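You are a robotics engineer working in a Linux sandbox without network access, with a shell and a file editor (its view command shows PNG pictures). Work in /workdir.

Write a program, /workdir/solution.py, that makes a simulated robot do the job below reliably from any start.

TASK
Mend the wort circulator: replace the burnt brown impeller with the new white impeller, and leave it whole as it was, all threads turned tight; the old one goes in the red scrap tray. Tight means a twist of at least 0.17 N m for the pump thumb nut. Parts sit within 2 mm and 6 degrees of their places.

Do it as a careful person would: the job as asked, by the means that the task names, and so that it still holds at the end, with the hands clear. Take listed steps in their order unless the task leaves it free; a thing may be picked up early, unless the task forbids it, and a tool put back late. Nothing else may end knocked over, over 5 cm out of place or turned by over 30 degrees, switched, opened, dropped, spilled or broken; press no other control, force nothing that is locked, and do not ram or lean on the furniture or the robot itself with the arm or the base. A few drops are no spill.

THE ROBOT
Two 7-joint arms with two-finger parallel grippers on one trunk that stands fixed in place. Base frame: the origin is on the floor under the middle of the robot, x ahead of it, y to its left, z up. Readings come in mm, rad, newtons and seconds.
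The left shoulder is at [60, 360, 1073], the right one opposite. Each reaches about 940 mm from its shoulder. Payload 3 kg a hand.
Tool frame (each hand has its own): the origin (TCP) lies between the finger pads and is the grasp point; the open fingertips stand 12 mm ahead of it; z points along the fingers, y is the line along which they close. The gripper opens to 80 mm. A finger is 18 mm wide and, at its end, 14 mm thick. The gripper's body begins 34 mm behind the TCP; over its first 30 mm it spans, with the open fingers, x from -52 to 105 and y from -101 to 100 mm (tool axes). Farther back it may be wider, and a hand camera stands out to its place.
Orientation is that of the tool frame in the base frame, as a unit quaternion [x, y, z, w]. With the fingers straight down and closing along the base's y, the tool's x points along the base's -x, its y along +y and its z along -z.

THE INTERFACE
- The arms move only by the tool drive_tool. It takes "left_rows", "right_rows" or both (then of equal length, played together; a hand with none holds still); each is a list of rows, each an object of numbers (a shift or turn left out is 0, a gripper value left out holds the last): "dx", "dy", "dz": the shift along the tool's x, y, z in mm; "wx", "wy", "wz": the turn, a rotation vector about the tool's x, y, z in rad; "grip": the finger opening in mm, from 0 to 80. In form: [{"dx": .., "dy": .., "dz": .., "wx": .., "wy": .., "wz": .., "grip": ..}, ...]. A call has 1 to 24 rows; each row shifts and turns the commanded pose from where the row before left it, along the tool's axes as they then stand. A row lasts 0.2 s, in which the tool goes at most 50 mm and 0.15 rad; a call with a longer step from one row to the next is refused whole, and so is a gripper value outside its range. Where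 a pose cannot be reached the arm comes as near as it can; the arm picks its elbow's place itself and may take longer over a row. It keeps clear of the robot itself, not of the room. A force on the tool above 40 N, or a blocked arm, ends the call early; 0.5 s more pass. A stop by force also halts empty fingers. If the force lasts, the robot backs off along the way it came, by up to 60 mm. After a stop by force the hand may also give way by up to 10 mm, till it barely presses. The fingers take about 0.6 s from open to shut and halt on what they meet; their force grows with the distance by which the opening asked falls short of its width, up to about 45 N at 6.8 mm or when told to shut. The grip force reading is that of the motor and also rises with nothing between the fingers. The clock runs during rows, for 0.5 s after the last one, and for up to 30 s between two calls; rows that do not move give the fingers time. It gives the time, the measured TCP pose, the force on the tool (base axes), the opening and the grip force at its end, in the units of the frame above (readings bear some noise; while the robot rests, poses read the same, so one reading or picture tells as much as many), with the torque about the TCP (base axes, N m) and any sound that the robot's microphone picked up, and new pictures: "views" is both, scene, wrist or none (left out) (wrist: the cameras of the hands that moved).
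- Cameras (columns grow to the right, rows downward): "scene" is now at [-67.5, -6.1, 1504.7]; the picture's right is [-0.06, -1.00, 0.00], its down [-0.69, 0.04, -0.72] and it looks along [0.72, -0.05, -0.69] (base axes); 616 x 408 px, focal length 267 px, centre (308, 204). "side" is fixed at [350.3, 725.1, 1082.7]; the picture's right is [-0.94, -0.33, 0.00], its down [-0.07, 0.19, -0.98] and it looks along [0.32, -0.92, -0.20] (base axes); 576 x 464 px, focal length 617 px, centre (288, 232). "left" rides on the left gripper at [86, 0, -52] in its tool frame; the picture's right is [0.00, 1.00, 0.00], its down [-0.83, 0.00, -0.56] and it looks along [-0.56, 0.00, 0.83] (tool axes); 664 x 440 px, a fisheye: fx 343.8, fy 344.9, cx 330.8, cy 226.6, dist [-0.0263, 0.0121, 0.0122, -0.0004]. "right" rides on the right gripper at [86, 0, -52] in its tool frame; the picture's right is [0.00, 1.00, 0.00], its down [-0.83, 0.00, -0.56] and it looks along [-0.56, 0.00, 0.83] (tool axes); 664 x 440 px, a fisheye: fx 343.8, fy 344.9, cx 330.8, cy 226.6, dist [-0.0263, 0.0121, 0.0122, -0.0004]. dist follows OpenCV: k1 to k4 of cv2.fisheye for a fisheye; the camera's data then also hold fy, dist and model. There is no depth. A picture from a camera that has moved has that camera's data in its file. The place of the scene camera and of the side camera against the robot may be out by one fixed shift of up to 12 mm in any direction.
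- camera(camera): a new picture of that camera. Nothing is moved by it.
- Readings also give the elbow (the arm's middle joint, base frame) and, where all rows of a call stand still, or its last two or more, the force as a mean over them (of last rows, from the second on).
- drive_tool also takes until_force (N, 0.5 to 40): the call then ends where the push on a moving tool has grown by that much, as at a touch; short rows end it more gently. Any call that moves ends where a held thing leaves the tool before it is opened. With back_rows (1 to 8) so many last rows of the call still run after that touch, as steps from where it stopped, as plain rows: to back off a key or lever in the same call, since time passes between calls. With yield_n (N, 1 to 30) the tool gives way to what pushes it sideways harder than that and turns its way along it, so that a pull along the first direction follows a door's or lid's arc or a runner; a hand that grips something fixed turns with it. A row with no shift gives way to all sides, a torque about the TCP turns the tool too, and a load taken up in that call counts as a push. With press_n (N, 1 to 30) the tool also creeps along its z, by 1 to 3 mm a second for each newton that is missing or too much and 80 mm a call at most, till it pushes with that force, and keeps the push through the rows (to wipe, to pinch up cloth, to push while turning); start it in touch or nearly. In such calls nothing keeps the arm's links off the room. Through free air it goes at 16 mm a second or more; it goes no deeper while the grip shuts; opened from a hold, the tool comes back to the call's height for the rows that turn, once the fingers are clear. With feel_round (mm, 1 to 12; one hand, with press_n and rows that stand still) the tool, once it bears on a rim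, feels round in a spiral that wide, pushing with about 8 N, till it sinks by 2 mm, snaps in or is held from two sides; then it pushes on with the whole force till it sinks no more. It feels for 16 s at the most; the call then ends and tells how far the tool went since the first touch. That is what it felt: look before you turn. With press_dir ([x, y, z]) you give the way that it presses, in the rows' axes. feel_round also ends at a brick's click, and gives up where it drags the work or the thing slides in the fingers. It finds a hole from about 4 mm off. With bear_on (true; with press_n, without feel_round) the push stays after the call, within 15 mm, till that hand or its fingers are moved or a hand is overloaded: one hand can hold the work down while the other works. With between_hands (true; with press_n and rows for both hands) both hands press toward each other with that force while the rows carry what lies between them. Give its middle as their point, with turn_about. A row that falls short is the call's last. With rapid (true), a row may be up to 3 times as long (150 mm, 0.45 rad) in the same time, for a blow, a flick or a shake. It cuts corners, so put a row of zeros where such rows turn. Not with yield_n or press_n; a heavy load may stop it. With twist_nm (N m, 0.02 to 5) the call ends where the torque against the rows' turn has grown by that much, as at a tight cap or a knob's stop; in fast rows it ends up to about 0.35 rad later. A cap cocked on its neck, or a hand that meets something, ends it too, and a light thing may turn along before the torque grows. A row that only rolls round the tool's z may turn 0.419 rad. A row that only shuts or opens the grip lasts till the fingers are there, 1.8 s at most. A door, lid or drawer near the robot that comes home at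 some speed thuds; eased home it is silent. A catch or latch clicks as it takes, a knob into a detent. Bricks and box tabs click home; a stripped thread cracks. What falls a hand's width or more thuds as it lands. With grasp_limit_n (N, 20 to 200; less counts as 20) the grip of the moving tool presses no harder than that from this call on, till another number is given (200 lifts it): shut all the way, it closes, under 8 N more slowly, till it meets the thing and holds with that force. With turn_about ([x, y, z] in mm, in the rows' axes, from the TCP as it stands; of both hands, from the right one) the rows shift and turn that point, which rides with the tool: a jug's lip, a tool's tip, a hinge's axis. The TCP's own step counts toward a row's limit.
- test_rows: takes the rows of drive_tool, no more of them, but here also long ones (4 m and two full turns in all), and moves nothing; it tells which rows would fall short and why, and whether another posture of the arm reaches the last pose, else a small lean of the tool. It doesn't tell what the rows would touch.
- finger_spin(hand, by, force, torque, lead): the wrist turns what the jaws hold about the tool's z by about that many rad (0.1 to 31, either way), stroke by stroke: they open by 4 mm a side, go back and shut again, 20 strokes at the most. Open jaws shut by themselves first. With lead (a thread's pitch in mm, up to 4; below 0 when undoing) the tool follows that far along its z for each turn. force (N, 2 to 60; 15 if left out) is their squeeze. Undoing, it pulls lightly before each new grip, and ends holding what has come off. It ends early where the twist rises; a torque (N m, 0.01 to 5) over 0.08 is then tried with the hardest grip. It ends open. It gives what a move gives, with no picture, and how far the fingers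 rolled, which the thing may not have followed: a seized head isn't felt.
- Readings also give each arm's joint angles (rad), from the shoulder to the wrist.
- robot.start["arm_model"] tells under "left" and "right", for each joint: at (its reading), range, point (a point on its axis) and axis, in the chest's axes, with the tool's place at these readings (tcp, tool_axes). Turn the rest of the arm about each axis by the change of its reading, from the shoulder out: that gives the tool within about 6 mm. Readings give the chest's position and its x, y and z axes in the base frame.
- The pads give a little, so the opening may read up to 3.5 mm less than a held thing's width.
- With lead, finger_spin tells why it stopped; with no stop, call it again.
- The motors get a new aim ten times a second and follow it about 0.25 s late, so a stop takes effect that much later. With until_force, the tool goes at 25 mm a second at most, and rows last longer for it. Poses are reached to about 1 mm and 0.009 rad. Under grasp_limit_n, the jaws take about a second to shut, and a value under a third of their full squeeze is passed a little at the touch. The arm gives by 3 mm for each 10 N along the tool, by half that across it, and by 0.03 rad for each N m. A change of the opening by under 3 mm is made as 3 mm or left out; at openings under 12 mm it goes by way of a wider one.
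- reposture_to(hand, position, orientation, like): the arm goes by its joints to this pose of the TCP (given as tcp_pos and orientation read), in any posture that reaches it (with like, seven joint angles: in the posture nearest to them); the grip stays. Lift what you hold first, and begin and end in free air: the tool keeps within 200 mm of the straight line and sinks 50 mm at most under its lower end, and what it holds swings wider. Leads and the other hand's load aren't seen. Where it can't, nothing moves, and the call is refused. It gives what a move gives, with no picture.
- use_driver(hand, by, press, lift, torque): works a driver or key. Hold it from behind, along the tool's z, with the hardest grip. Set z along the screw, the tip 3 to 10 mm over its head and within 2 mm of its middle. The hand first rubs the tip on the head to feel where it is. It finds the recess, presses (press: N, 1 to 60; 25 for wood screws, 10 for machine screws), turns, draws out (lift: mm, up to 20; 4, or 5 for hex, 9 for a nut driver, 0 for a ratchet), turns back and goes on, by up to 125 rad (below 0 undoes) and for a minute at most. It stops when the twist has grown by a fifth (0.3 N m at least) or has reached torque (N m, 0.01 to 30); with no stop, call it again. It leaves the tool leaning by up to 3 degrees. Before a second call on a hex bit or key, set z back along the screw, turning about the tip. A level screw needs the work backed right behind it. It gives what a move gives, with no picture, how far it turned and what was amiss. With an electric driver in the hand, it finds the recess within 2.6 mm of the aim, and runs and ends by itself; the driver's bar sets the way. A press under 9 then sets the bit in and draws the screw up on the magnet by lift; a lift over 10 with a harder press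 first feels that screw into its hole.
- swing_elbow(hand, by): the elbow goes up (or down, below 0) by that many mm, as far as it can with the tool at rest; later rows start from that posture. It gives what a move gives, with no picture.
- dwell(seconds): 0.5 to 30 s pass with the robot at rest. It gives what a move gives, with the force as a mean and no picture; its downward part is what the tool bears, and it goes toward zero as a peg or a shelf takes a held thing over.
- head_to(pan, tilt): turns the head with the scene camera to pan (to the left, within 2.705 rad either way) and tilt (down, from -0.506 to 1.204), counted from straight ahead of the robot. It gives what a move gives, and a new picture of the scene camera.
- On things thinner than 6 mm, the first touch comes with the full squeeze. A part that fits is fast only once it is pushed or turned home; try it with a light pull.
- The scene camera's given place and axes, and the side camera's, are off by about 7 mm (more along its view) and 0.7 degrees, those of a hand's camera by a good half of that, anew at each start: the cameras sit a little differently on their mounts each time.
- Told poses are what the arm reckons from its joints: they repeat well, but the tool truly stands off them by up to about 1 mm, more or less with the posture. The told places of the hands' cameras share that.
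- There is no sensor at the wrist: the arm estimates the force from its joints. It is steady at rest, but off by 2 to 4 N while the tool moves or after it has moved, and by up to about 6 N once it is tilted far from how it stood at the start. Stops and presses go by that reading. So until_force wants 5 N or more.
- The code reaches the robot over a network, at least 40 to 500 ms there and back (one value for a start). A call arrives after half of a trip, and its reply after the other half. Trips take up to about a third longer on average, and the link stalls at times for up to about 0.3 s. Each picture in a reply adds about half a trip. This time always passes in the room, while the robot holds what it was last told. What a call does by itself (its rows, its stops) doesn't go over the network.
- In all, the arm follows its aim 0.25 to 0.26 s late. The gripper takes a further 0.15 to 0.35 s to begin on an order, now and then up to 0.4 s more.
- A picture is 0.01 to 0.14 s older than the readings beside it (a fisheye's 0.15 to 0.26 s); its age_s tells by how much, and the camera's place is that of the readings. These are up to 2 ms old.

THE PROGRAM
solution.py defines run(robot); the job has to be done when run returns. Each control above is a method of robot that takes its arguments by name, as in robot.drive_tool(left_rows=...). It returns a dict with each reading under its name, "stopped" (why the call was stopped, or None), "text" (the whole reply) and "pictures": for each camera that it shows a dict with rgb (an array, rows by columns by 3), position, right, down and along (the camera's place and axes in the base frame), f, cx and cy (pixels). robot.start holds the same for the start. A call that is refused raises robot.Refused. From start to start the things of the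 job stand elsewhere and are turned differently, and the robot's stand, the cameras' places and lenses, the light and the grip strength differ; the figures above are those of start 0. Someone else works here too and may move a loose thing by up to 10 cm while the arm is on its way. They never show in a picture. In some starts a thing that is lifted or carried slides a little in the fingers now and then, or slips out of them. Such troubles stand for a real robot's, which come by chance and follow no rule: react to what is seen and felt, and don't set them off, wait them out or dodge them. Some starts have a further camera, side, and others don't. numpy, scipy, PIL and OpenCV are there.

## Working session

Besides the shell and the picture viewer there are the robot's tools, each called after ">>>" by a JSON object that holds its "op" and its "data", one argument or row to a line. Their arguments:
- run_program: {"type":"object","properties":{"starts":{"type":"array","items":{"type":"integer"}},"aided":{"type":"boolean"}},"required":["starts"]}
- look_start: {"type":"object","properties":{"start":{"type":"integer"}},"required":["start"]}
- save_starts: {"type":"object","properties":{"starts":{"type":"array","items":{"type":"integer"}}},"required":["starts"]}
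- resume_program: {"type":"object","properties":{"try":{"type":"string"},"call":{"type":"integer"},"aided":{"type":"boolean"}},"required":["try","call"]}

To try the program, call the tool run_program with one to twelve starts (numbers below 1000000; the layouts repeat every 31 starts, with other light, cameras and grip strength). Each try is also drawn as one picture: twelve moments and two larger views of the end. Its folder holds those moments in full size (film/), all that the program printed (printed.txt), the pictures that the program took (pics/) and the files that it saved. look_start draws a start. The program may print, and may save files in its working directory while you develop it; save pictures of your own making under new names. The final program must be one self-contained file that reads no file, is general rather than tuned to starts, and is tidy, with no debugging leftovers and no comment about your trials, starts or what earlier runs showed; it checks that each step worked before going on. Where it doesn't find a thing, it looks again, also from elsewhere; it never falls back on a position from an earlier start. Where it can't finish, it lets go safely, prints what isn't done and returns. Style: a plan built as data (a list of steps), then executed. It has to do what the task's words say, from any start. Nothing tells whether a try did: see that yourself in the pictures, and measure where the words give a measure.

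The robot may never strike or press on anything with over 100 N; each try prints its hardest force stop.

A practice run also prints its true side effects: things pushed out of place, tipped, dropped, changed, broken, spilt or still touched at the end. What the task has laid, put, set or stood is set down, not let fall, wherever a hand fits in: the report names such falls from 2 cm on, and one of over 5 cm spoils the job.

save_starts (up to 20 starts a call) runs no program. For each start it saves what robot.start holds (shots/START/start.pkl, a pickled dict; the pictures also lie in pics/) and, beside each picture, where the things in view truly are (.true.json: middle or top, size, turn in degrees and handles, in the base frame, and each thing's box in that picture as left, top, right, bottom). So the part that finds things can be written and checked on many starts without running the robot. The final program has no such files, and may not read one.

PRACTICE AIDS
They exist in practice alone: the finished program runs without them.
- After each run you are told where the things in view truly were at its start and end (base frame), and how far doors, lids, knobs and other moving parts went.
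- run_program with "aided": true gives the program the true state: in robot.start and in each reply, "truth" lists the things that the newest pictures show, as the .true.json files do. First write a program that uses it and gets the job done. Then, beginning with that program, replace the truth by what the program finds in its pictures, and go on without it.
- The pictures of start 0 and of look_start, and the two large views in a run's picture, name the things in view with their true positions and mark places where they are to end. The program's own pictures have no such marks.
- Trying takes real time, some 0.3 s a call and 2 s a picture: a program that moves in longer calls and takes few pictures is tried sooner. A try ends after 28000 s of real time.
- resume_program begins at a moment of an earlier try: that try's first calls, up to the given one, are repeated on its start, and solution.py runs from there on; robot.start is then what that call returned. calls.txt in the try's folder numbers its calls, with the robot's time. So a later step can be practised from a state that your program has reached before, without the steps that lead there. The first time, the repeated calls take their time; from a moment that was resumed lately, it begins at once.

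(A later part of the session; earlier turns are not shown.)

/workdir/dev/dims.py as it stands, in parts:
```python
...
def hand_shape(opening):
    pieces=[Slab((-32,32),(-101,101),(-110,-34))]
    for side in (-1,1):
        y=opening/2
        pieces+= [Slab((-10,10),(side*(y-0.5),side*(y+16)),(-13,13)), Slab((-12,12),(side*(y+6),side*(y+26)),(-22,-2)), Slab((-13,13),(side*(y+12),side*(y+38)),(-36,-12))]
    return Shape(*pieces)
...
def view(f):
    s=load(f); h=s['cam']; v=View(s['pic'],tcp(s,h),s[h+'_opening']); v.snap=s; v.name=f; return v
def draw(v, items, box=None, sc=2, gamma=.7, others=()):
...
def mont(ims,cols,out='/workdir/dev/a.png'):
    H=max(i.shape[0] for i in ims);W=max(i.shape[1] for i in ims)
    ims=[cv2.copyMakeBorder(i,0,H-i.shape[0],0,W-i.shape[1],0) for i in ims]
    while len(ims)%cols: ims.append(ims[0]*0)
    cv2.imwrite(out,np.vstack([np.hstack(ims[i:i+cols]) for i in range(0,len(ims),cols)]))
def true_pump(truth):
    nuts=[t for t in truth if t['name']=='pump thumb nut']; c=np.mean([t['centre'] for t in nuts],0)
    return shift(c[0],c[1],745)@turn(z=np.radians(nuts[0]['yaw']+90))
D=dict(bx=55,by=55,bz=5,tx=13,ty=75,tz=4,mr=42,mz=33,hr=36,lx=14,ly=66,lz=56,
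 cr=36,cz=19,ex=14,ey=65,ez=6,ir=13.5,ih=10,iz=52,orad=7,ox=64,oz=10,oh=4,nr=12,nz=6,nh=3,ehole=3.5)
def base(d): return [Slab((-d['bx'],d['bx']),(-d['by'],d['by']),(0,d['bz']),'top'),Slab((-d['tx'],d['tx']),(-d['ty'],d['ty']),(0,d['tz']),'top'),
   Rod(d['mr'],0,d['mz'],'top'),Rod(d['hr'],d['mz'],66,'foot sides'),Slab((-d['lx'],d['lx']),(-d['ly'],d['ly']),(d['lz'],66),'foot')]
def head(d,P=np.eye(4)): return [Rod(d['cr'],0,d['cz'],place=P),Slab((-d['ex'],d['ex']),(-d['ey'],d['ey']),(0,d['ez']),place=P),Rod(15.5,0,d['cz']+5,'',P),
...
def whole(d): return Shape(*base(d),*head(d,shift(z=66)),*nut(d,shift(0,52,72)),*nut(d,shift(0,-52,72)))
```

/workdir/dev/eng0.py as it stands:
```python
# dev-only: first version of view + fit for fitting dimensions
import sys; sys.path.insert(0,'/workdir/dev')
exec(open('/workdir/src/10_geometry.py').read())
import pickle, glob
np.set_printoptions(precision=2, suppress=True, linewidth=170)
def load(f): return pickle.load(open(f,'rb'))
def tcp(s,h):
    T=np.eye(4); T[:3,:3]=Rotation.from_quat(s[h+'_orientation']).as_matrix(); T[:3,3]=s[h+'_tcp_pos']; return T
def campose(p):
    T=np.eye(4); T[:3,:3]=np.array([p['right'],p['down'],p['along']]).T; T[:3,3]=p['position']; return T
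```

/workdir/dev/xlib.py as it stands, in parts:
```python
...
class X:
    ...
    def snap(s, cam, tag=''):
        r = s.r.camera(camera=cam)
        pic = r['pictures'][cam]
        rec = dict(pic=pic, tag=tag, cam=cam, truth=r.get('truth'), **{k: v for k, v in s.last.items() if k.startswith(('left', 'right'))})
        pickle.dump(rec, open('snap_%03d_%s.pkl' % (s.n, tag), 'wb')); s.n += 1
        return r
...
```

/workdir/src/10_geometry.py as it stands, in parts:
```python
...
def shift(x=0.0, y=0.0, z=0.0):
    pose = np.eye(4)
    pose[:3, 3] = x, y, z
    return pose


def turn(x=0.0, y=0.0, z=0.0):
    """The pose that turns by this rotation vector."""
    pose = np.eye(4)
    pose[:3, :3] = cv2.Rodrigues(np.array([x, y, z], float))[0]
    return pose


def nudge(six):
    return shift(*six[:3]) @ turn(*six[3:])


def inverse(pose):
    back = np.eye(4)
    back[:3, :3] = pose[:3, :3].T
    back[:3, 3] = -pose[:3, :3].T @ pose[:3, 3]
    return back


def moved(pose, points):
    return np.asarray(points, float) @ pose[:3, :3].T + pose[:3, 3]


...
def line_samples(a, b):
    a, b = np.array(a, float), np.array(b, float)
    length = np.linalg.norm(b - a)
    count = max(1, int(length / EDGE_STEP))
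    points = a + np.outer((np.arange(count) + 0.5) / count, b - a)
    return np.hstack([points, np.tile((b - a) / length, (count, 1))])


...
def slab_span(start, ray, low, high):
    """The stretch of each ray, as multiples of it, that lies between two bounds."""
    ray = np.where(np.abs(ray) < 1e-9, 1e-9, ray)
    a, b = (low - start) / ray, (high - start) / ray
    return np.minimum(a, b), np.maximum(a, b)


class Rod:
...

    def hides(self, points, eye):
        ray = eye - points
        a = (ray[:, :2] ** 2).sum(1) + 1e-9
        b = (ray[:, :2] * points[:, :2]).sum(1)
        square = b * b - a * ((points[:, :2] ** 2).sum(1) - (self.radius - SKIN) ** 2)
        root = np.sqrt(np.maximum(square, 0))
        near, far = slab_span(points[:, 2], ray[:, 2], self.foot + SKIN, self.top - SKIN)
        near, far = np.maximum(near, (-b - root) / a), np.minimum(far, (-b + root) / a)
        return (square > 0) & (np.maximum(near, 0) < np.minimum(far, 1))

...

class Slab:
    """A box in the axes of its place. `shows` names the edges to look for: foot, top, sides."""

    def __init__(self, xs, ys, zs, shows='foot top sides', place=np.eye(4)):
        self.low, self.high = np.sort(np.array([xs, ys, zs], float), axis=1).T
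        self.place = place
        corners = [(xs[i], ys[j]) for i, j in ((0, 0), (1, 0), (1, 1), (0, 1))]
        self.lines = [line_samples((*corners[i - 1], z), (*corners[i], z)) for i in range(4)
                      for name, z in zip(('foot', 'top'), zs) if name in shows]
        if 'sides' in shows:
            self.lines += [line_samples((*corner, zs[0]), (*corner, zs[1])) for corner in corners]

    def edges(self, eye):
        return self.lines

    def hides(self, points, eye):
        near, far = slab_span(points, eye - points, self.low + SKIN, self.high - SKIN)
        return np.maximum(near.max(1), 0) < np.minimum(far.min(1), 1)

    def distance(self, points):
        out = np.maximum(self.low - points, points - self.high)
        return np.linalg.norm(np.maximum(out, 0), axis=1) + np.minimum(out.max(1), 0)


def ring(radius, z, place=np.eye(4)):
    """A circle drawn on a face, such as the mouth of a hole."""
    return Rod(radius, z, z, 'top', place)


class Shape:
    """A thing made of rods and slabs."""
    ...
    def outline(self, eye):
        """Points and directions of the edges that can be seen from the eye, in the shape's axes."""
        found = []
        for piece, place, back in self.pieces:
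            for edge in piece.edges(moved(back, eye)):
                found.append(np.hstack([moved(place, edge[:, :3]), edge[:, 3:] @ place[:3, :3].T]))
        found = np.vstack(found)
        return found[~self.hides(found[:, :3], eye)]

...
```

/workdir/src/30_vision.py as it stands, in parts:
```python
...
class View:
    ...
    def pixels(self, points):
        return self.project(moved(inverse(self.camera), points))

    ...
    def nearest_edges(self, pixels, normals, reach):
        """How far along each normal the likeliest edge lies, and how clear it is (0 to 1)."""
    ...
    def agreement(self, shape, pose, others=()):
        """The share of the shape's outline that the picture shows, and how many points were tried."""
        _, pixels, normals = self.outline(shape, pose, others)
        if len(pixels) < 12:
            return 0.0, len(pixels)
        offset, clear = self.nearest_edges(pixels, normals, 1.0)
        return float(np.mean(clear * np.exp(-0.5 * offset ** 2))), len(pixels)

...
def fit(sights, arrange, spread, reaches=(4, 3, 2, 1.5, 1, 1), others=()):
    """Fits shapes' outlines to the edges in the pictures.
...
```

View /workdir/dev/a.png

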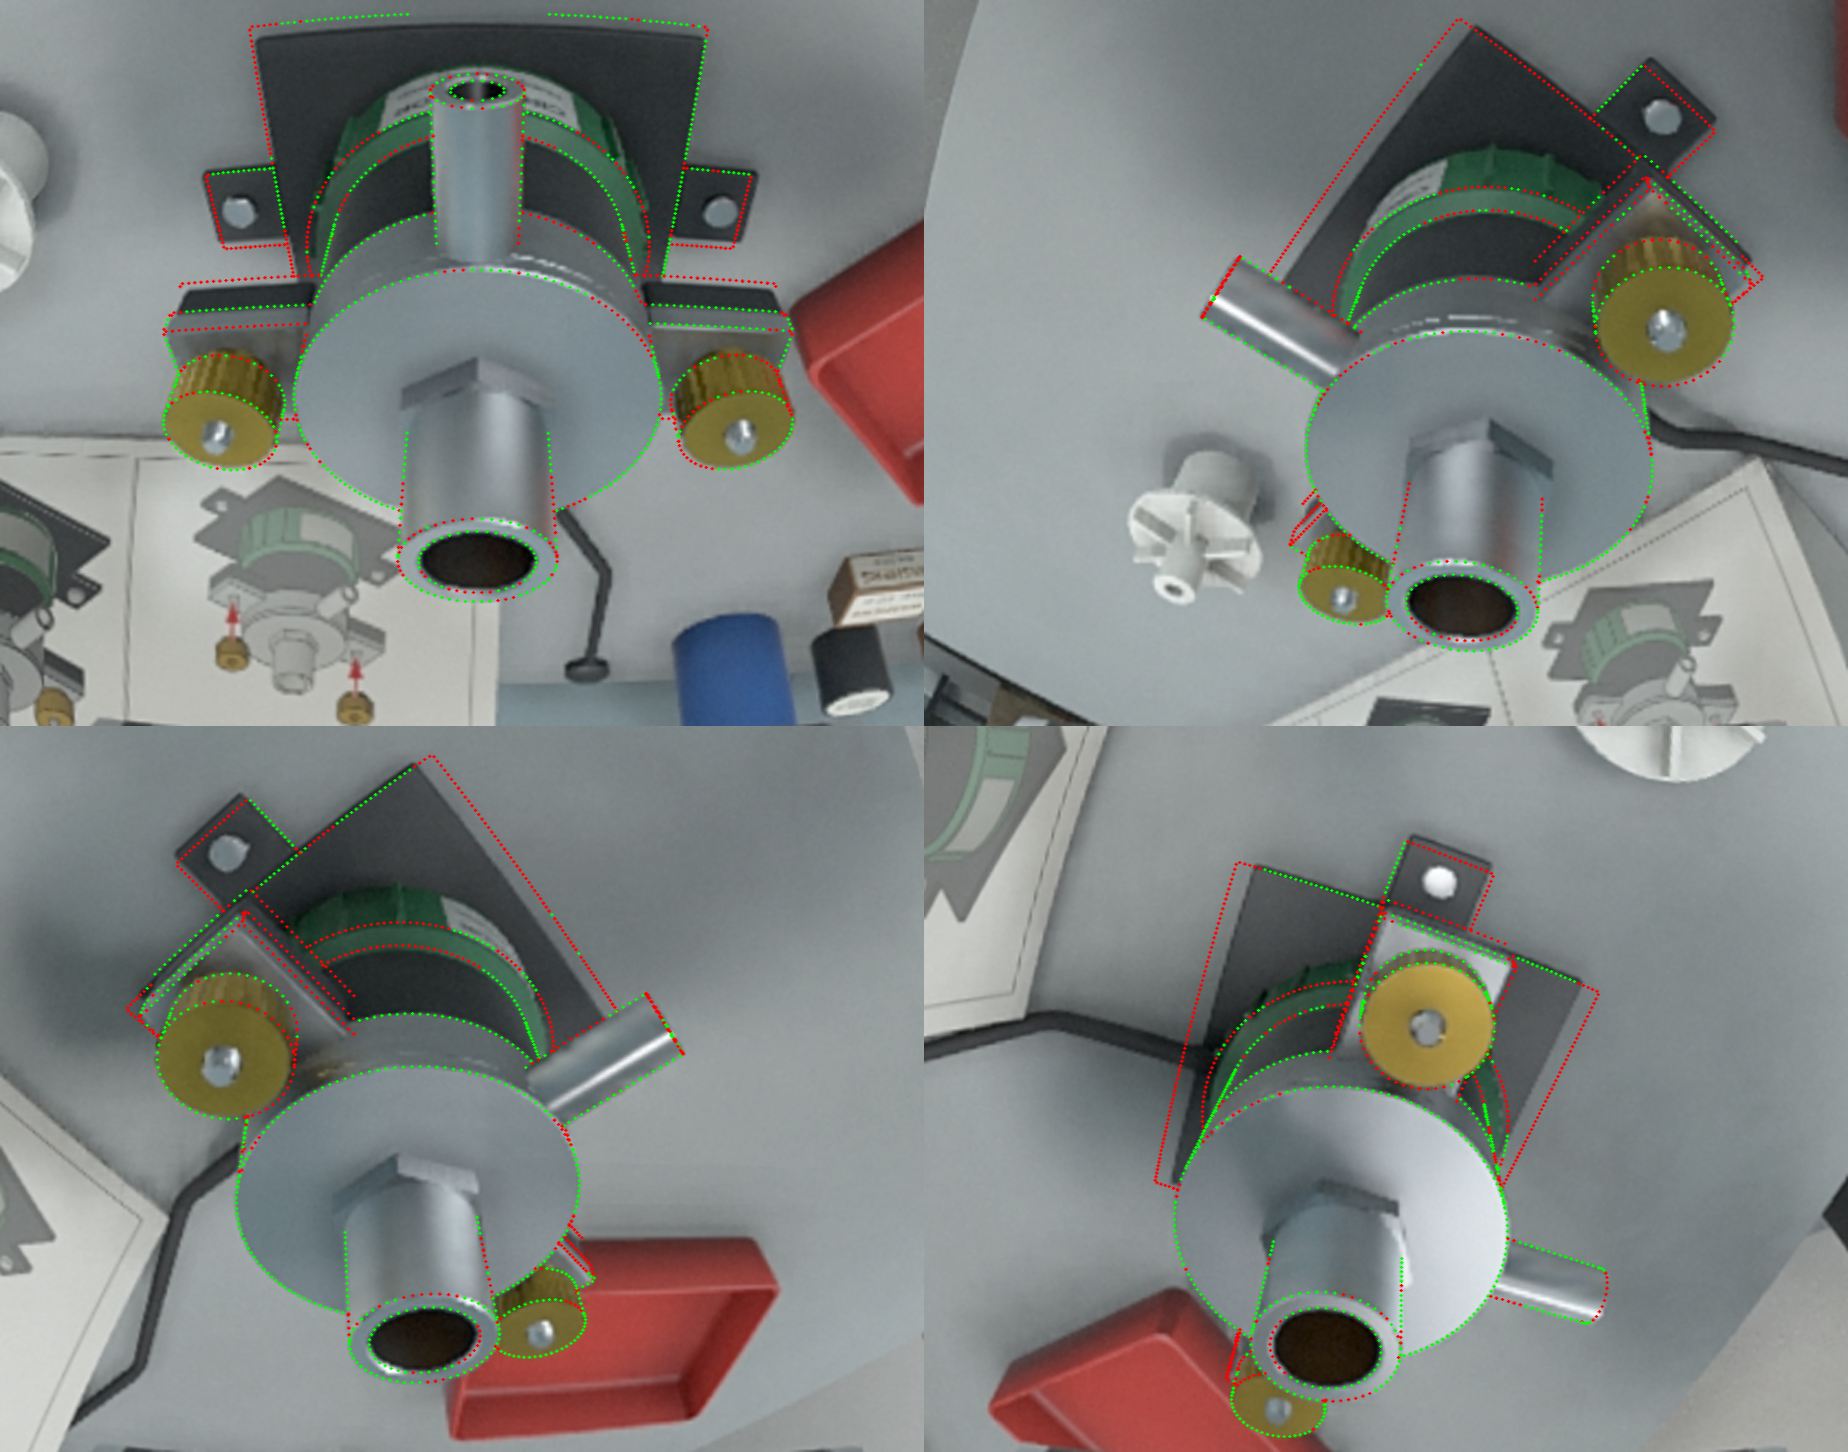

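```bash
cd /workdir && python3 - <<'E'
s=open('src/10_geometry.py').read()
a=s.index('class Slab:'); b=s.index('    def hides(self, points, eye):\n        near, far = slab_span(points, eye')
s=s[:a]+'''class Slab:
    """A box in the axes of its place. `shows` names the edges to look for: its outline, its top."""

    def __init__(self, xs, ys, zs, shows='outline top', place=np.eye(4)):
        self.bounds = np.sort(np.array([xs, ys, zs], float), axis=1)
        self.low, self.high = self.bounds.T
        self.shows, self.place, self.lines = shows, place, []
        for axes in itertools.combinations(range(3), 2) if shows else ():
            for ends in itertools.product((0, 1), repeat=2):
                start, stop = self.low.copy(), self.high.copy()
                start[list(axes)] = stop[list(axes)] = self.bounds[axes, ends]
                self.lines.append((list(zip(axes, ends)), line_samples(start, stop)))

    def edges(self, eye):
        facing = np.column_stack([eye < self.low, eye > self.high])
        return [line for faces, line in self.lines
                if facing[faces[0]] != facing[faces[1]] or ('top' in self.shows and (2, 1) in faces)]

'''+s[b:]
s=s.replace("        found = []\n        for piece, place, back in self.pieces:","        found = [np.zeros((0, 6))]\n        for piece, place, back in self.pieces:")
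open('src/10_geometry.py','w').write(s)
s=open('dev/dims.py').read()
s=s.replace("(0,d['bz']),'top')","(0,d['bz']),'outline')").replace("(0,d['tz']),'top')","(0,d['tz']),'outline')").replace("(d['lz'],66),'foot')","(d['lz'],66),'outline')")
s=s.replace("Slab((-32,32),(-101,101),(-110,-34))","Slab((-32,32),(-101,101),(-110,-34),'')")
s=s.replace("bx=55","bx=50").replace("ty=75","ty=77").replace("mr=42,mz=33","mr=41,mz=32").replace("lx=14","lx=13").replace("ex=14","ex=13")
s+='''
def sharp(v,S,P,others=()):
    _,px,n=v.outline(S,P,others)
    if len(px)<5: return 0,0
    o,c=v.nearest_edges(px,n,1.5); return np.sum(c*np.exp(-.5*(o/.8)**2)),len(px)
def tune(d,keys,score,steps=(-2,-1,-.5,-.2,.2,.5,1,2)):
    for k in keys:
        vals=[d[k]]+[round(d[k]+s,2) for s in steps if d[k]+s>0]
        sc=[score({**d,k:x}) for x in vals]
        d[k]=vals[int(np.argmax(sc))]
    return d
'''
open('dev/dims.py','w').write(s)
E
cat > dev/fit1.py <<'E'
exec(open('/workdir/dev/dims.py').read())
sets=[[view(f) for f in sorted(glob.glob('runs/013_start%d/snap_*_c[1-5].pkl'%st))] for st in (1,3,7,9,27)]
d=dict(D)
for rnd in range(4):
    S=whole(d); items=[]
    for vs in sets:
        P=true_pump(vs[0].snap['truth'])
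        if rnd==0:
            arr=lambda x:[(v.told@nudge(x[:6]),P@shift(*x[6:9])@turn(z=x[9])) for v in vs]
            x=fit([(v,S) for v in vs],arr,[5,5,7,.01,.01,.01,1,1,1,.01],(16,12,10,8,6,4,3,2,1.5,1,1))
            for v,(c,p) in zip(vs,arr(x)): v.camera=c@inverse(c@inverse(c))@inverse(np.eye(4)); v.camera=P@inverse(p)@c
        for v in vs:
            c0=v.camera
            x=fit([(v,S)],lambda x:[(c0@nudge(x),P)],[.7,.7,.7,.004,.004,.004],(2,1.5,1,1)); v.camera=c0@nudge(x)
            items.append((v,P))
    def score(d):
        S=whole(d); r=np.array([sharp(v,S,P) for v,P in items]).sum(0); return r[0]-.5*r[1]
    print(rnd,score(d),np.mean([v.agreement(S,P)[0] for v,P in items]),flush=True)
    d=tune(d,[k for k in d if k not in('nh','ehole','iz')],score,(-2,-1,-.5,.5,1,2) if rnd<2 else (-.5,-.2,.2,.5)); print(d,flush=True)
S=whole(d)
mont([draw(v,[(S,P)],(110,0,530,330),2.2) for v,P in [items[i] for i in (0,6,12,18)]],2)
E
time python3 dev/fit1.py
```

```text
0 2480.6259423667034 0.6516111289189078
{'bx': 50, 'by': 55, 'bz': 3, 'tx': 12, 'ty': 77, 'tz': 3, 'mr': 40.5, 'mz': 34, 'hr': 35.5, 'lx': 12, 'ly': 65, 'lz': 56, 'cr': 36, 'cz': 19, 'ex': 13, 'ey': 65, 'ez': 6, 'ir': 13.5, 'ih': 9.5, 'iz': 52, 'orad': 7, 'ox': 64.5, 'oz': 10.5, 'oh': 6, 'nr': 11.5, 'nz': 5, 'nh': 3, 'ehole': 3.5}
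1 5293.730804443661 0.7407675660029952
{'bx': 50, 'by': 55, 'bz': 3.5, 'tx': 12, 'ty': 77, 'tz': 3, 'mr': 40.5, 'mz': 34, 'hr': 35.5, 'lx': 12, 'ly': 65, 'lz': 56, 'cr': 36, 'cz': 19, 'ex': 13, 'ey': 65, 'ez': 6, 'ir': 13.5, 'ih': 9.5, 'iz': 52, 'orad': 7, 'ox': 64.5, 'oz': 10.5, 'oh': 6, 'nr': 11.5, 'nz': 5, 'nh': 3, 'ehole': 3.5}
2 5308.084484648254 0.7420005638259513
{'bx': 50, 'by': 55, 'bz': 3.5, 'tx': 12, 'ty': 77, 'tz': 3, 'mr': 40.7, 'mz': 34.2, 'hr': 35.5, 'lx': 12.2, 'ly': 64.8, 'lz': 56.5, 'cr': 36, 'cz': 18.8, 'ex': 13, 'ey': 64.8, 'ez': 6.2, 'ir': 13.5, 'ih': 9.7, 'iz': 52, 'orad': 7, 'ox': 64.3, 'oz': 10.5, 'oh': 6.5, 'nr': 11.5, 'nz': 5, 'nh': 3, 'ehole': 3.5}
3 5504.542350056872 0.7466646058332923
{'bx': 50, 'by': 54.8, 'bz': 3.5, 'tx': 12, 'ty': 77, 'tz': 3, 'mr': 40.7, 'mz': 34.2, 'hr': 35.5, 'lx': 12.4, 'ly': 64.8, 'lz': 56.7, 'cr': 36, 'cz': 18.8, 'ex': 13, 'ey': 64.8, 'ez': 6.4, 'ir': 13.5, 'ih': 9.7, 'iz': 52, 'orad': 7, 'ox': 64.1, 'oz': 10.5, 'oh': 6.7, 'nr': 11.5, 'nz': 5, 'nh': 3, 'ehole': 3.5}
real	2m26.498s
user	2m26.157s
sys	0m0.411s
```

View /workdir/dev/a.png

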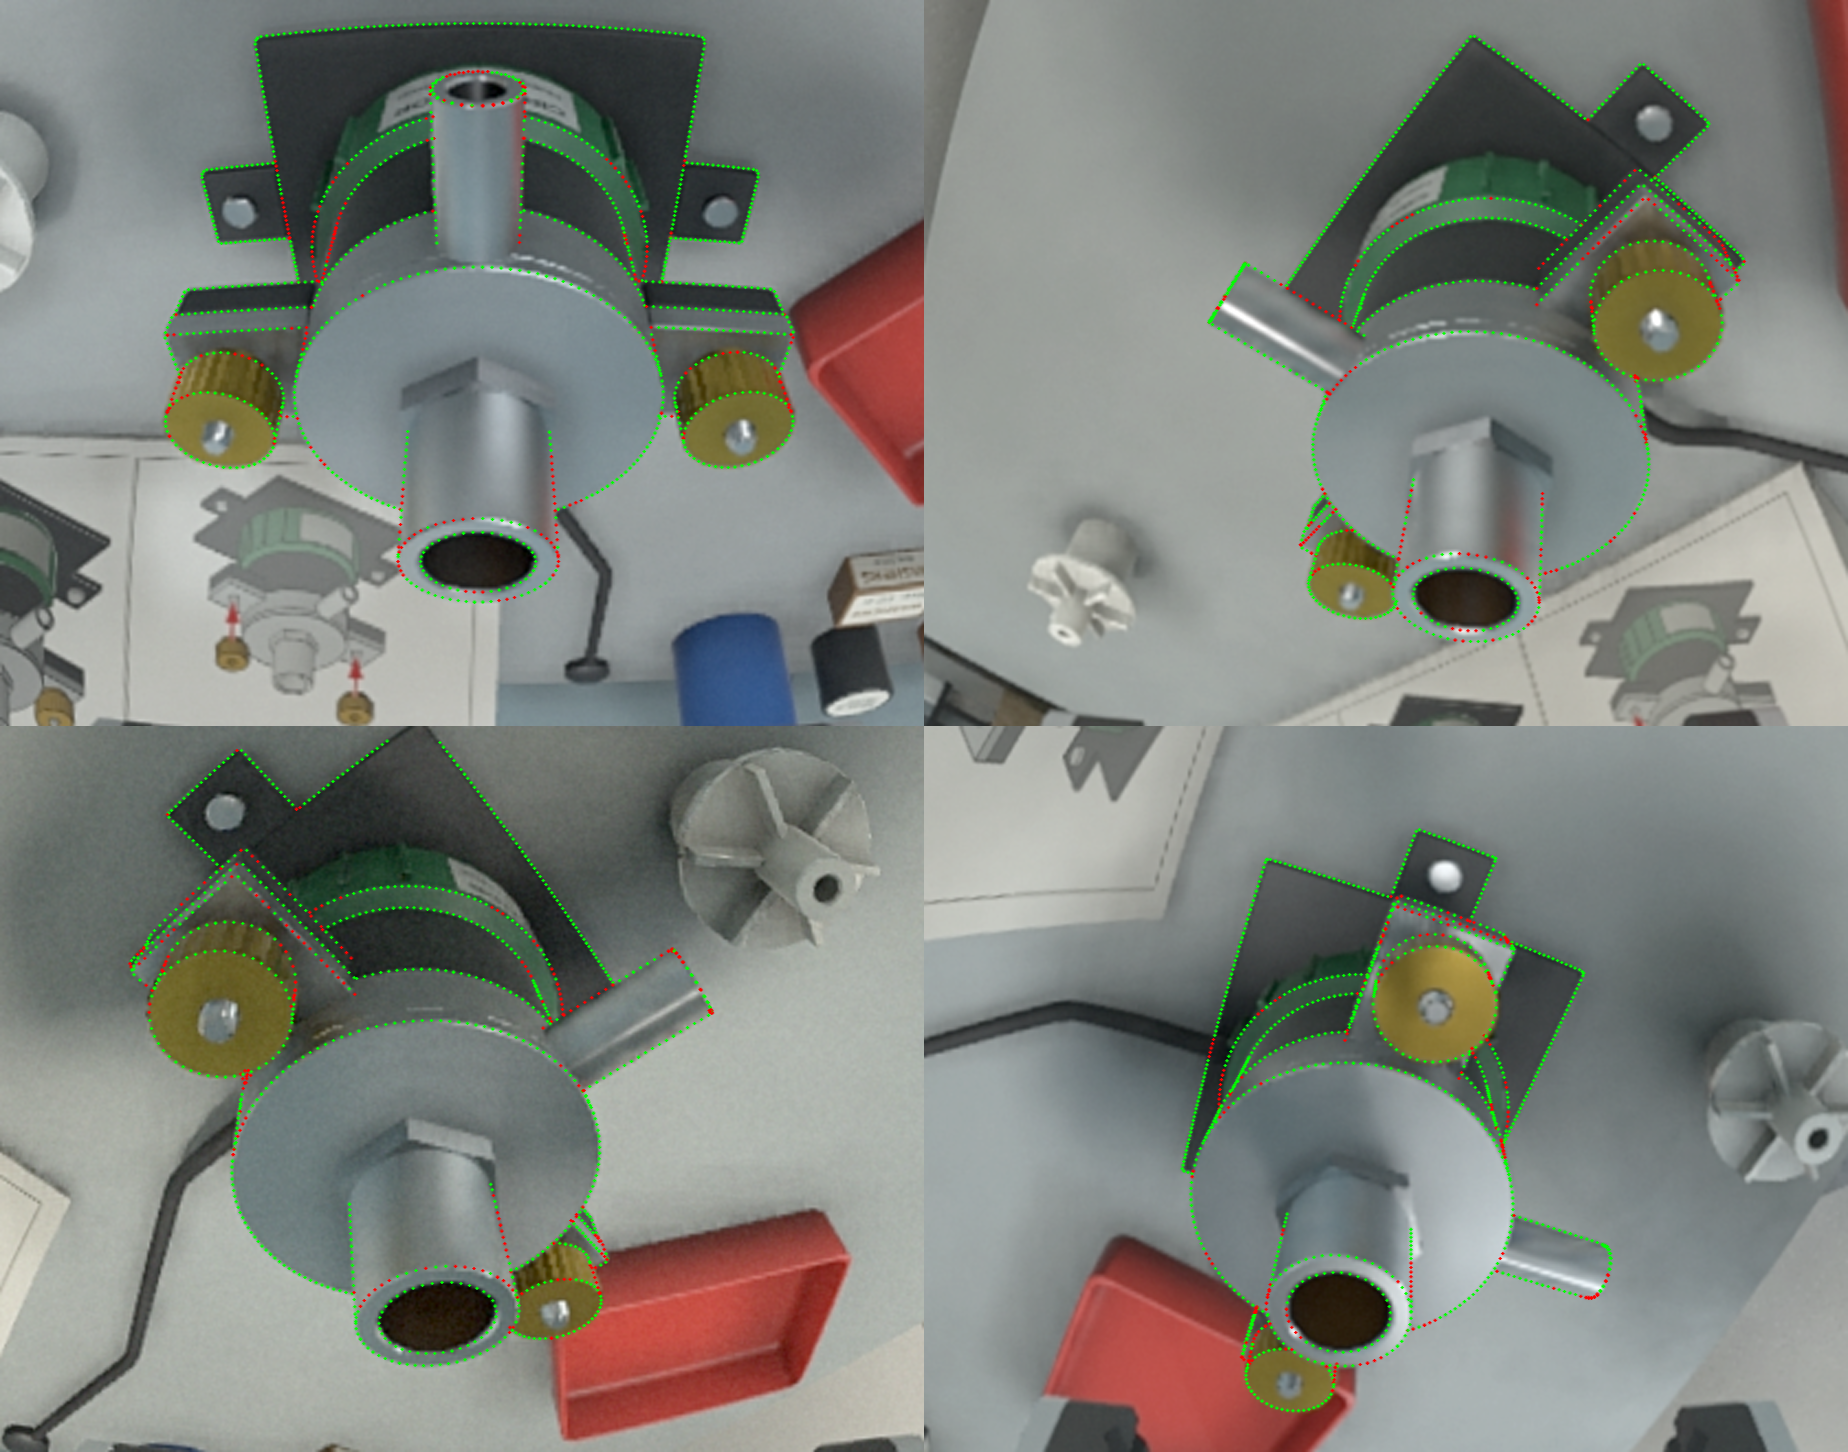

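```bash
cd /workdir && cat >> dev/dims.py <<'E'
D.update({'bx': 50, 'by': 55, 'bz': 3.5, 'tx': 12, 'ty': 77, 'tz': 3, 'mr': 40.7, 'mz': 34.2, 'hr': 35.5, 'lx': 12.4, 'ly': 64.8, 'lz': 56.7, 'cr': 36, 'cz': 18.8, 'ex': 13, 'ey': 64.8, 'ez': 6.2, 'ir': 13.3, 'ih': 9.7, 'iz': 52, 'orad': 7, 'ox': 64.1, 'oz': 10.5, 'oh': 4, 'nr': 11.6, 'nz': 5, 'nh': 3, 'ehole': 3.5})
E
cat > dev/fit2.py <<'E'
exec(open('/workdir/dev/dims.py').read())
from scipy.optimize import least_squares
S=whole(D); out={}
def six(T): return np.r_[T[:3,3],Rotation.from_matrix(T[:3,:3]).as_rotvec()]
for st in (1,3,5,7,8,9,13,15,19,26,27,29):
    vs=[view(f) for f in sorted(glob.glob('runs/013_start%d/snap_*_c[0-5].pkl'%st))]
    P=true_pump(vs[0].snap['truth'])
    arr=lambda x:[(v.told@nudge(x[:6]),P@shift(*x[6:9])@turn(z=x[9])) for v in vs]
    x=fit([(v,S) for v in vs],arr,[5,5,7,.01,.01,.01,5,5,5,.03],(16,12,10,8,6,4,3,2,1.5,1,1))
    print(st,'mount',x[:3],np.degrees(x[3:6]),'pump',x[6:9],round(np.degrees(x[9]),2))
    for v,(c,p) in zip(vs,arr(x)):
        c0=P@inverse(p)@c; v.camera=c0
        y=fit([(v,S)],lambda x:[(c0@nudge(x),P)],[2,2,2,.01,.01,.01],(2,1.5,1,1)); v.camera=c0@nudge(y)
    out[st]=[(v.tool,v.told,v.camera,P) for v in vs]
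    for name in ('told','tool'):
        M0=np.eye(4) if name=='told' else inverse(vs[0].tool)@vs[0].told
        def res(x):
            p=P@shift(*x[6:9])@turn(z=x[9]); r=[]
            for v in vs:
                c=getattr(v,name)@M0@nudge(x[:6]); E=p@inverse(P)@v.camera@inverse(c)
                q=v.tool[:3,3]; r+=list(moved(E,q)-q)+list(six(E)[3:]*150)
            return np.array(r)
        r=least_squares(res,np.zeros(10)); f=r.fun.reshape(-1,6)
        print('    ',name,'rms mm',np.sqrt((f[:,:3]**2).mean(0)),'deg',np.degrees(np.sqrt((f[:,3:]**2).mean(0))/150),'pump',r.x[6:9],'cam in tool',np.mean([six(inverse(v.tool)@getattr(v,name)@M0@nudge(r.x[:6]))[:3] for v in vs],0))
pickle.dump(out,open('dev/pnp.pkl','wb'))
E
time python3 dev/fit2.py
```

```text
1 mount [ 1.42 -1.14  1.16] [ 0.05  0.13 -0.07] pump [ 0.25  0.12 -1.11] -0.11
     told rms mm [0.21 0.13 0.17] deg [0.04 0.08 0.03] pump [ 0.22 -0.05 -1.61] cam in tool [ 87.3    0.82 -49.02]
     tool rms mm [0.19 0.15 0.15] deg [0.06 0.1  0.05] pump [0.36 0.85 0.23] cam in tool [ 86.84   1.3  -50.82]
3 mount [-1.55 -0.78 -5.21] [-0.04  0.58  0.15] pump [ 0.6   0.33 -0.48] 0.18
     told rms mm [0.12 0.15 0.16] deg [0.05 0.05 0.07] pump [ 0.56  0.35 -0.36] cam in tool [ 89.55  -1.71 -54.86]
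     tool rms mm [0.17 0.19 0.29] deg [0.04 0.08 0.09] pump [-0.12  0.82  0.04] cam in tool [ 89.85  -1.58 -55.29]
5 mount [0.71 1.33 3.02] [0.01 0.46 0.04] pump [-1.   -0.35 -0.66] -0.08
     told rms mm [0.17 0.14 0.35] deg [0.05 0.06 0.02] pump [-0.97 -0.22 -0.19] cam in tool [ 83.75   0.64 -50.  ]
     tool rms mm [0.14 0.12 0.3 ] deg [0.11 0.11 0.04] pump [-0.42 -0.04 -0.13] cam in tool [ 83.38   0.47 -50.02]
7 mount [-2.66  2.76 10.03] [-0.15  0.24  0.21] pump [ 0.66 -0.54 -0.39] -0.08
     told rms mm [0.22 0.21 0.2 ] deg [0.06 0.06 0.06] pump [ 0.68 -0.28 -0.67] cam in tool [ 78.28  -3.21 -44.06]
     tool rms mm [0.16 0.13 0.08] deg [0.06 0.06 0.04] pump [ 0.13  0.27 -0.01] cam in tool [ 78.45  -2.92 -44.73]
8 mount [4.38 1.23 6.25] [ 0.15  0.13 -0.08] pump [ 0.79  0.72 -0.16] 0.06
     told rms mm [0.11 0.08 0.24] deg [0.11 0.06 0.04] pump [ 0.73  1.08 -0.07] cam in tool [ 81.38   4.57 -46.52]
     tool rms mm [0.21 0.2  0.21] deg [0.09 0.05 0.07] pump [-0.1   0.83  0.74] cam in tool [ 81.83   4.61 -47.36]
9 mount [ 0.5   6.98 -5.82] [ 0.52  0.15 -0.16] pump [ 0.64 -0.19 -0.66] -0.1
     told rms mm [0.13 0.1  0.23] deg [0.01 0.03 0.05] pump [ 0.71 -0.25 -0.7 ] cam in tool [ 84.78   0.16 -59.23]
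     tool rms mm [0.16 0.1  0.21] deg [0.04 0.05 0.06] pump [ 0.05 -0.    0.05] cam in tool [ 85.06   0.45 -60.  ]
13 mount [ 0.21  1.99 -6.87] [-0.04  0.38  0.14] pump [-0.7  -0.03 -1.01] -0.11
     told rms mm [0.23 0.22 0.23] deg [0.09 0.1  0.07] pump [-0.71  0.23 -0.99] cam in tool [ 88.92   0.66 -58.08]
     tool rms mm [0.21 0.22 0.2 ] deg [0.08 0.11 0.07] pump [-0.14 -0.13  0.24] cam in tool [ 88.47   0.22 -59.25]
15 mount [-2.3  -1.65 -3.26] [ 0.13 -0.    0.44] pump [-0.18  0.65 -1.07] -0.03
     told rms mm [0.2  0.12 0.24] deg [0.06 0.06 0.03] pump [-0.09  0.52 -0.92] cam in tool [ 89.71  -1.7  -53.09]
     tool rms mm [0.16 0.05 0.23] deg [0.07 0.05 0.05] pump [-0.02 -0.19 -0.07] cam in tool [ 89.68  -2.6  -53.91]
19 mount [ 2.87 -1.81  0.93] [-0.28  0.14 -0.05] pump [-0.7  -0.45 -1.1 ] 0.02
     told rms mm [0.16 0.11 0.3 ] deg [0.05 0.09 0.03] pump [-0.78 -0.52 -0.43] cam in tool [ 87.64   3.08 -50.13]
     tool rms mm [0.16 0.17 0.31] deg [0.08 0.09 0.05] pump [-0.01 -0.33  0.39] cam in tool [ 87.02   3.16 -50.89]
26 mount [-1.03  0.15  3.24] [-0.02  0.24 -0.31] pump [-0.9   0.05 -0.77] -0.05
     told rms mm [0.16 0.13 0.24] deg [0.09 0.07 0.05] pump [-0.77  0.3  -1.  ] cam in tool [ 84.76  -0.63 -48.5 ]
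     tool rms mm [0.09 0.08 0.2 ] deg [0.11 0.06 0.07] pump [ 0.04 -0.08  0.32] cam in tool [ 84.14  -1.1  -49.75]
27 mount [ 4.55 -1.78 -2.41] [-0.36  0.01 -0.58] pump [-1.3   0.87 -1.65] 0.21
     told rms mm [0.16 0.16 0.28] deg [0.09 0.09 0.03] pump [-0.92  0.96 -1.73] cam in tool [ 89.49   5.12 -52.  ]
     tool rms mm [0.11 0.16 0.21] deg [0.06 0.04 0.05] pump [-0.2   0.61 -0.2 ] cam in tool [ 88.9    4.91 -53.46]
29 mount [-1.33  1.11 -6.79] [-0.24  0.19  0.04] pump [ 0.6  -0.66 -1.08] -0.23
     told rms mm [0.19 0.16 0.18] deg [0.08 0.08 0.03] pump [ 0.61 -0.48 -0.38] cam in tool [ 88.76  -1.51 -58.15]
     tool rms mm [0.06 0.08 0.16] deg [0.1  0.09 0.06] pump [-0.06 -0.29  0.2 ] cam in tool [ 89.08  -1.65 -58.75]
real	0m17.713s
user	0m18.094s
sys	0m0.367s
```

```bash
cd /workdir && cat >> dev/dims.py <<'E'
def calib(vs,P):
    S=whole(D); M0=inverse(vs[0].tool)@vs[0].told
    arr=lambda x:[(v.tool@M0@nudge(x[:6]),P@shift(*x[6:9])@turn(z=x[9])) for v in vs]
    x=fit([(v,S) for v in vs],arr,[5,5,7,.01,.01,.01,.5,.5,.5,.003],(16,12,10,8,6,4,3,2,1.5,1,1))
    return M0@nudge(x[:6]), arr(x)[0][1]
def mounts():
    import os
    if os.path.exists('/workdir/dev/mounts.pkl'): return load('/workdir/dev/mounts.pkl')
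    out={}
    for st in (0,1,3,5,7,8,9,13,15,19,26,27,29):
        fs=sorted(glob.glob('/workdir/runs/013_start%d/snap_*_c[0-5].pkl'%st)) if st else sorted(glob.glob('/workdir/runs/003_start0/snap_00[0-7]*.pkl'))
        vs=[view(f) for f in fs]; out[st]=calib(vs,true_pump(vs[0].snap['truth']))
    pickle.dump(out,open('/workdir/dev/mounts.pkl','wb')); return out
MT=mounts()
import re
def cview(f):
    v=view(f); v.start=int(re.search(r'start(\d+)',f).group(1)); v.camera=v.tool@MT[v.start][0]; v.pump=MT[v.start][1]; return v
def tr(v,name): return [t for t in v.snap['truth'] if name in t['name'] and 'centre' in t]
D.update(gr=16,gz=30,dr=25,dz=33,vz=40,vr=25,vt=1,ur=8,ub=3.2)
def imp(d,vanes=True):
    return Shape(Rod(d['gr'],0,d['gz'],'foot sides'),Rod(d['dr'],d['gz'],d['dz']),Rod(d['ur'],d['dz'],56,'top sides'),ring(d['ub'],56),
      *[Slab((d['ur'],d['vr']),(-d['vt'],d['vt']),(d['dz'],d['vz']),place=turn(z=k*np.pi/3)) for k in range(6 if vanes else 0)])
E
python3 - <<'E'
exec(open('/workdir/dev/dims.py').read())
print(MT[0])
ims=[]
for f in ['runs/013_start1/snap_011_w.pkl','runs/013_start1/snap_012_wh.pkl','runs/013_start7/snap_006_c3.pkl','runs/013_start3/snap_005_c2.pkl']+glob.glob('runs/013_start[89]/*lost.pkl'):
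    v=cview(f); t=tr(v,'white')[0]; print(t)
    P=shift(*t['centre'])@turn(z=np.radians(t['yaw']))@shift(z=-28)
    c=v.pixels(np.array([t['centre']]))[0].astype(int); r=int(14000/np.linalg.norm(v.camera[:3,3]-t['centre']))
    b=(max(c[0]-r,0),max(c[1]-r,0),c[0]+r,c[1]+r)
    ims.append(draw(v,[(imp(D),P)] if t['tilt']<5 else [],b,300/r,1))
mont(ims,3)
E
grep -h -A6 "test_rows" runs/00[3-9]_start0/printed.txt | head -40
```

```text
(array([[ -0.  ,  -0.83,  -0.56,  91.16],
       [  1.  ,   0.  ,  -0.  ,  -3.95],
       [  0.  ,  -0.56,   0.83, -58.48],
       [  0.  ,   0.  ,   0.  ,   1.  ]]), array([[  1.  ,   0.  ,   0.  , 694.98],
       [ -0.  ,   1.  ,   0.  ,  -0.26],
       [  0.  ,   0.  ,   1.  , 744.76],
       [  0.  ,   0.  ,   0.  ,   1.  ]]))
{'name': 'white impeller', 'centre': [668.0, -240.0, 773.0], 'size': [53.0, 50.0, 56.0], 'yaw': -69.0, 'tilt': 0, 'foot_top_z': [745.0, 801.0]}
{'name': 'white impeller', 'centre': [668.0, -240.0, 773.0], 'size': [53.0, 50.0, 56.0], 'yaw': -69.0, 'tilt': 0, 'foot_top_z': [745.0, 801.0]}
{'name': 'white impeller', 'centre': [592.0, 12.0, 773.0], 'size': [53.0, 50.0, 56.0], 'yaw': -33.0, 'tilt': 0, 'foot_top_z': [745.0, 801.0]}
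{'name': 'white impeller', 'centre': [686.0, -221.0, 773.0], 'size': [53.0, 50.0, 56.0], 'yaw': -169.0, 'tilt': 0, 'foot_top_z': [745.0, 801.0]}
{'name': 'white impeller', 'centre': [670.0, -136.0, 768.0], 'size': [53.0, 50.0, 56.0], 'yaw': -34.0, 'tilt': 73, 'foot_top_z': [736.0, 800.0]}
{'name': 'white impeller', 'centre': [540.0, -90.0, 768.0], 'size': [53.0, 50.0, 56.0], 'yaw': -46.0, 'tilt': 73, 'foot_top_z': [726.0, 811.0]}
```

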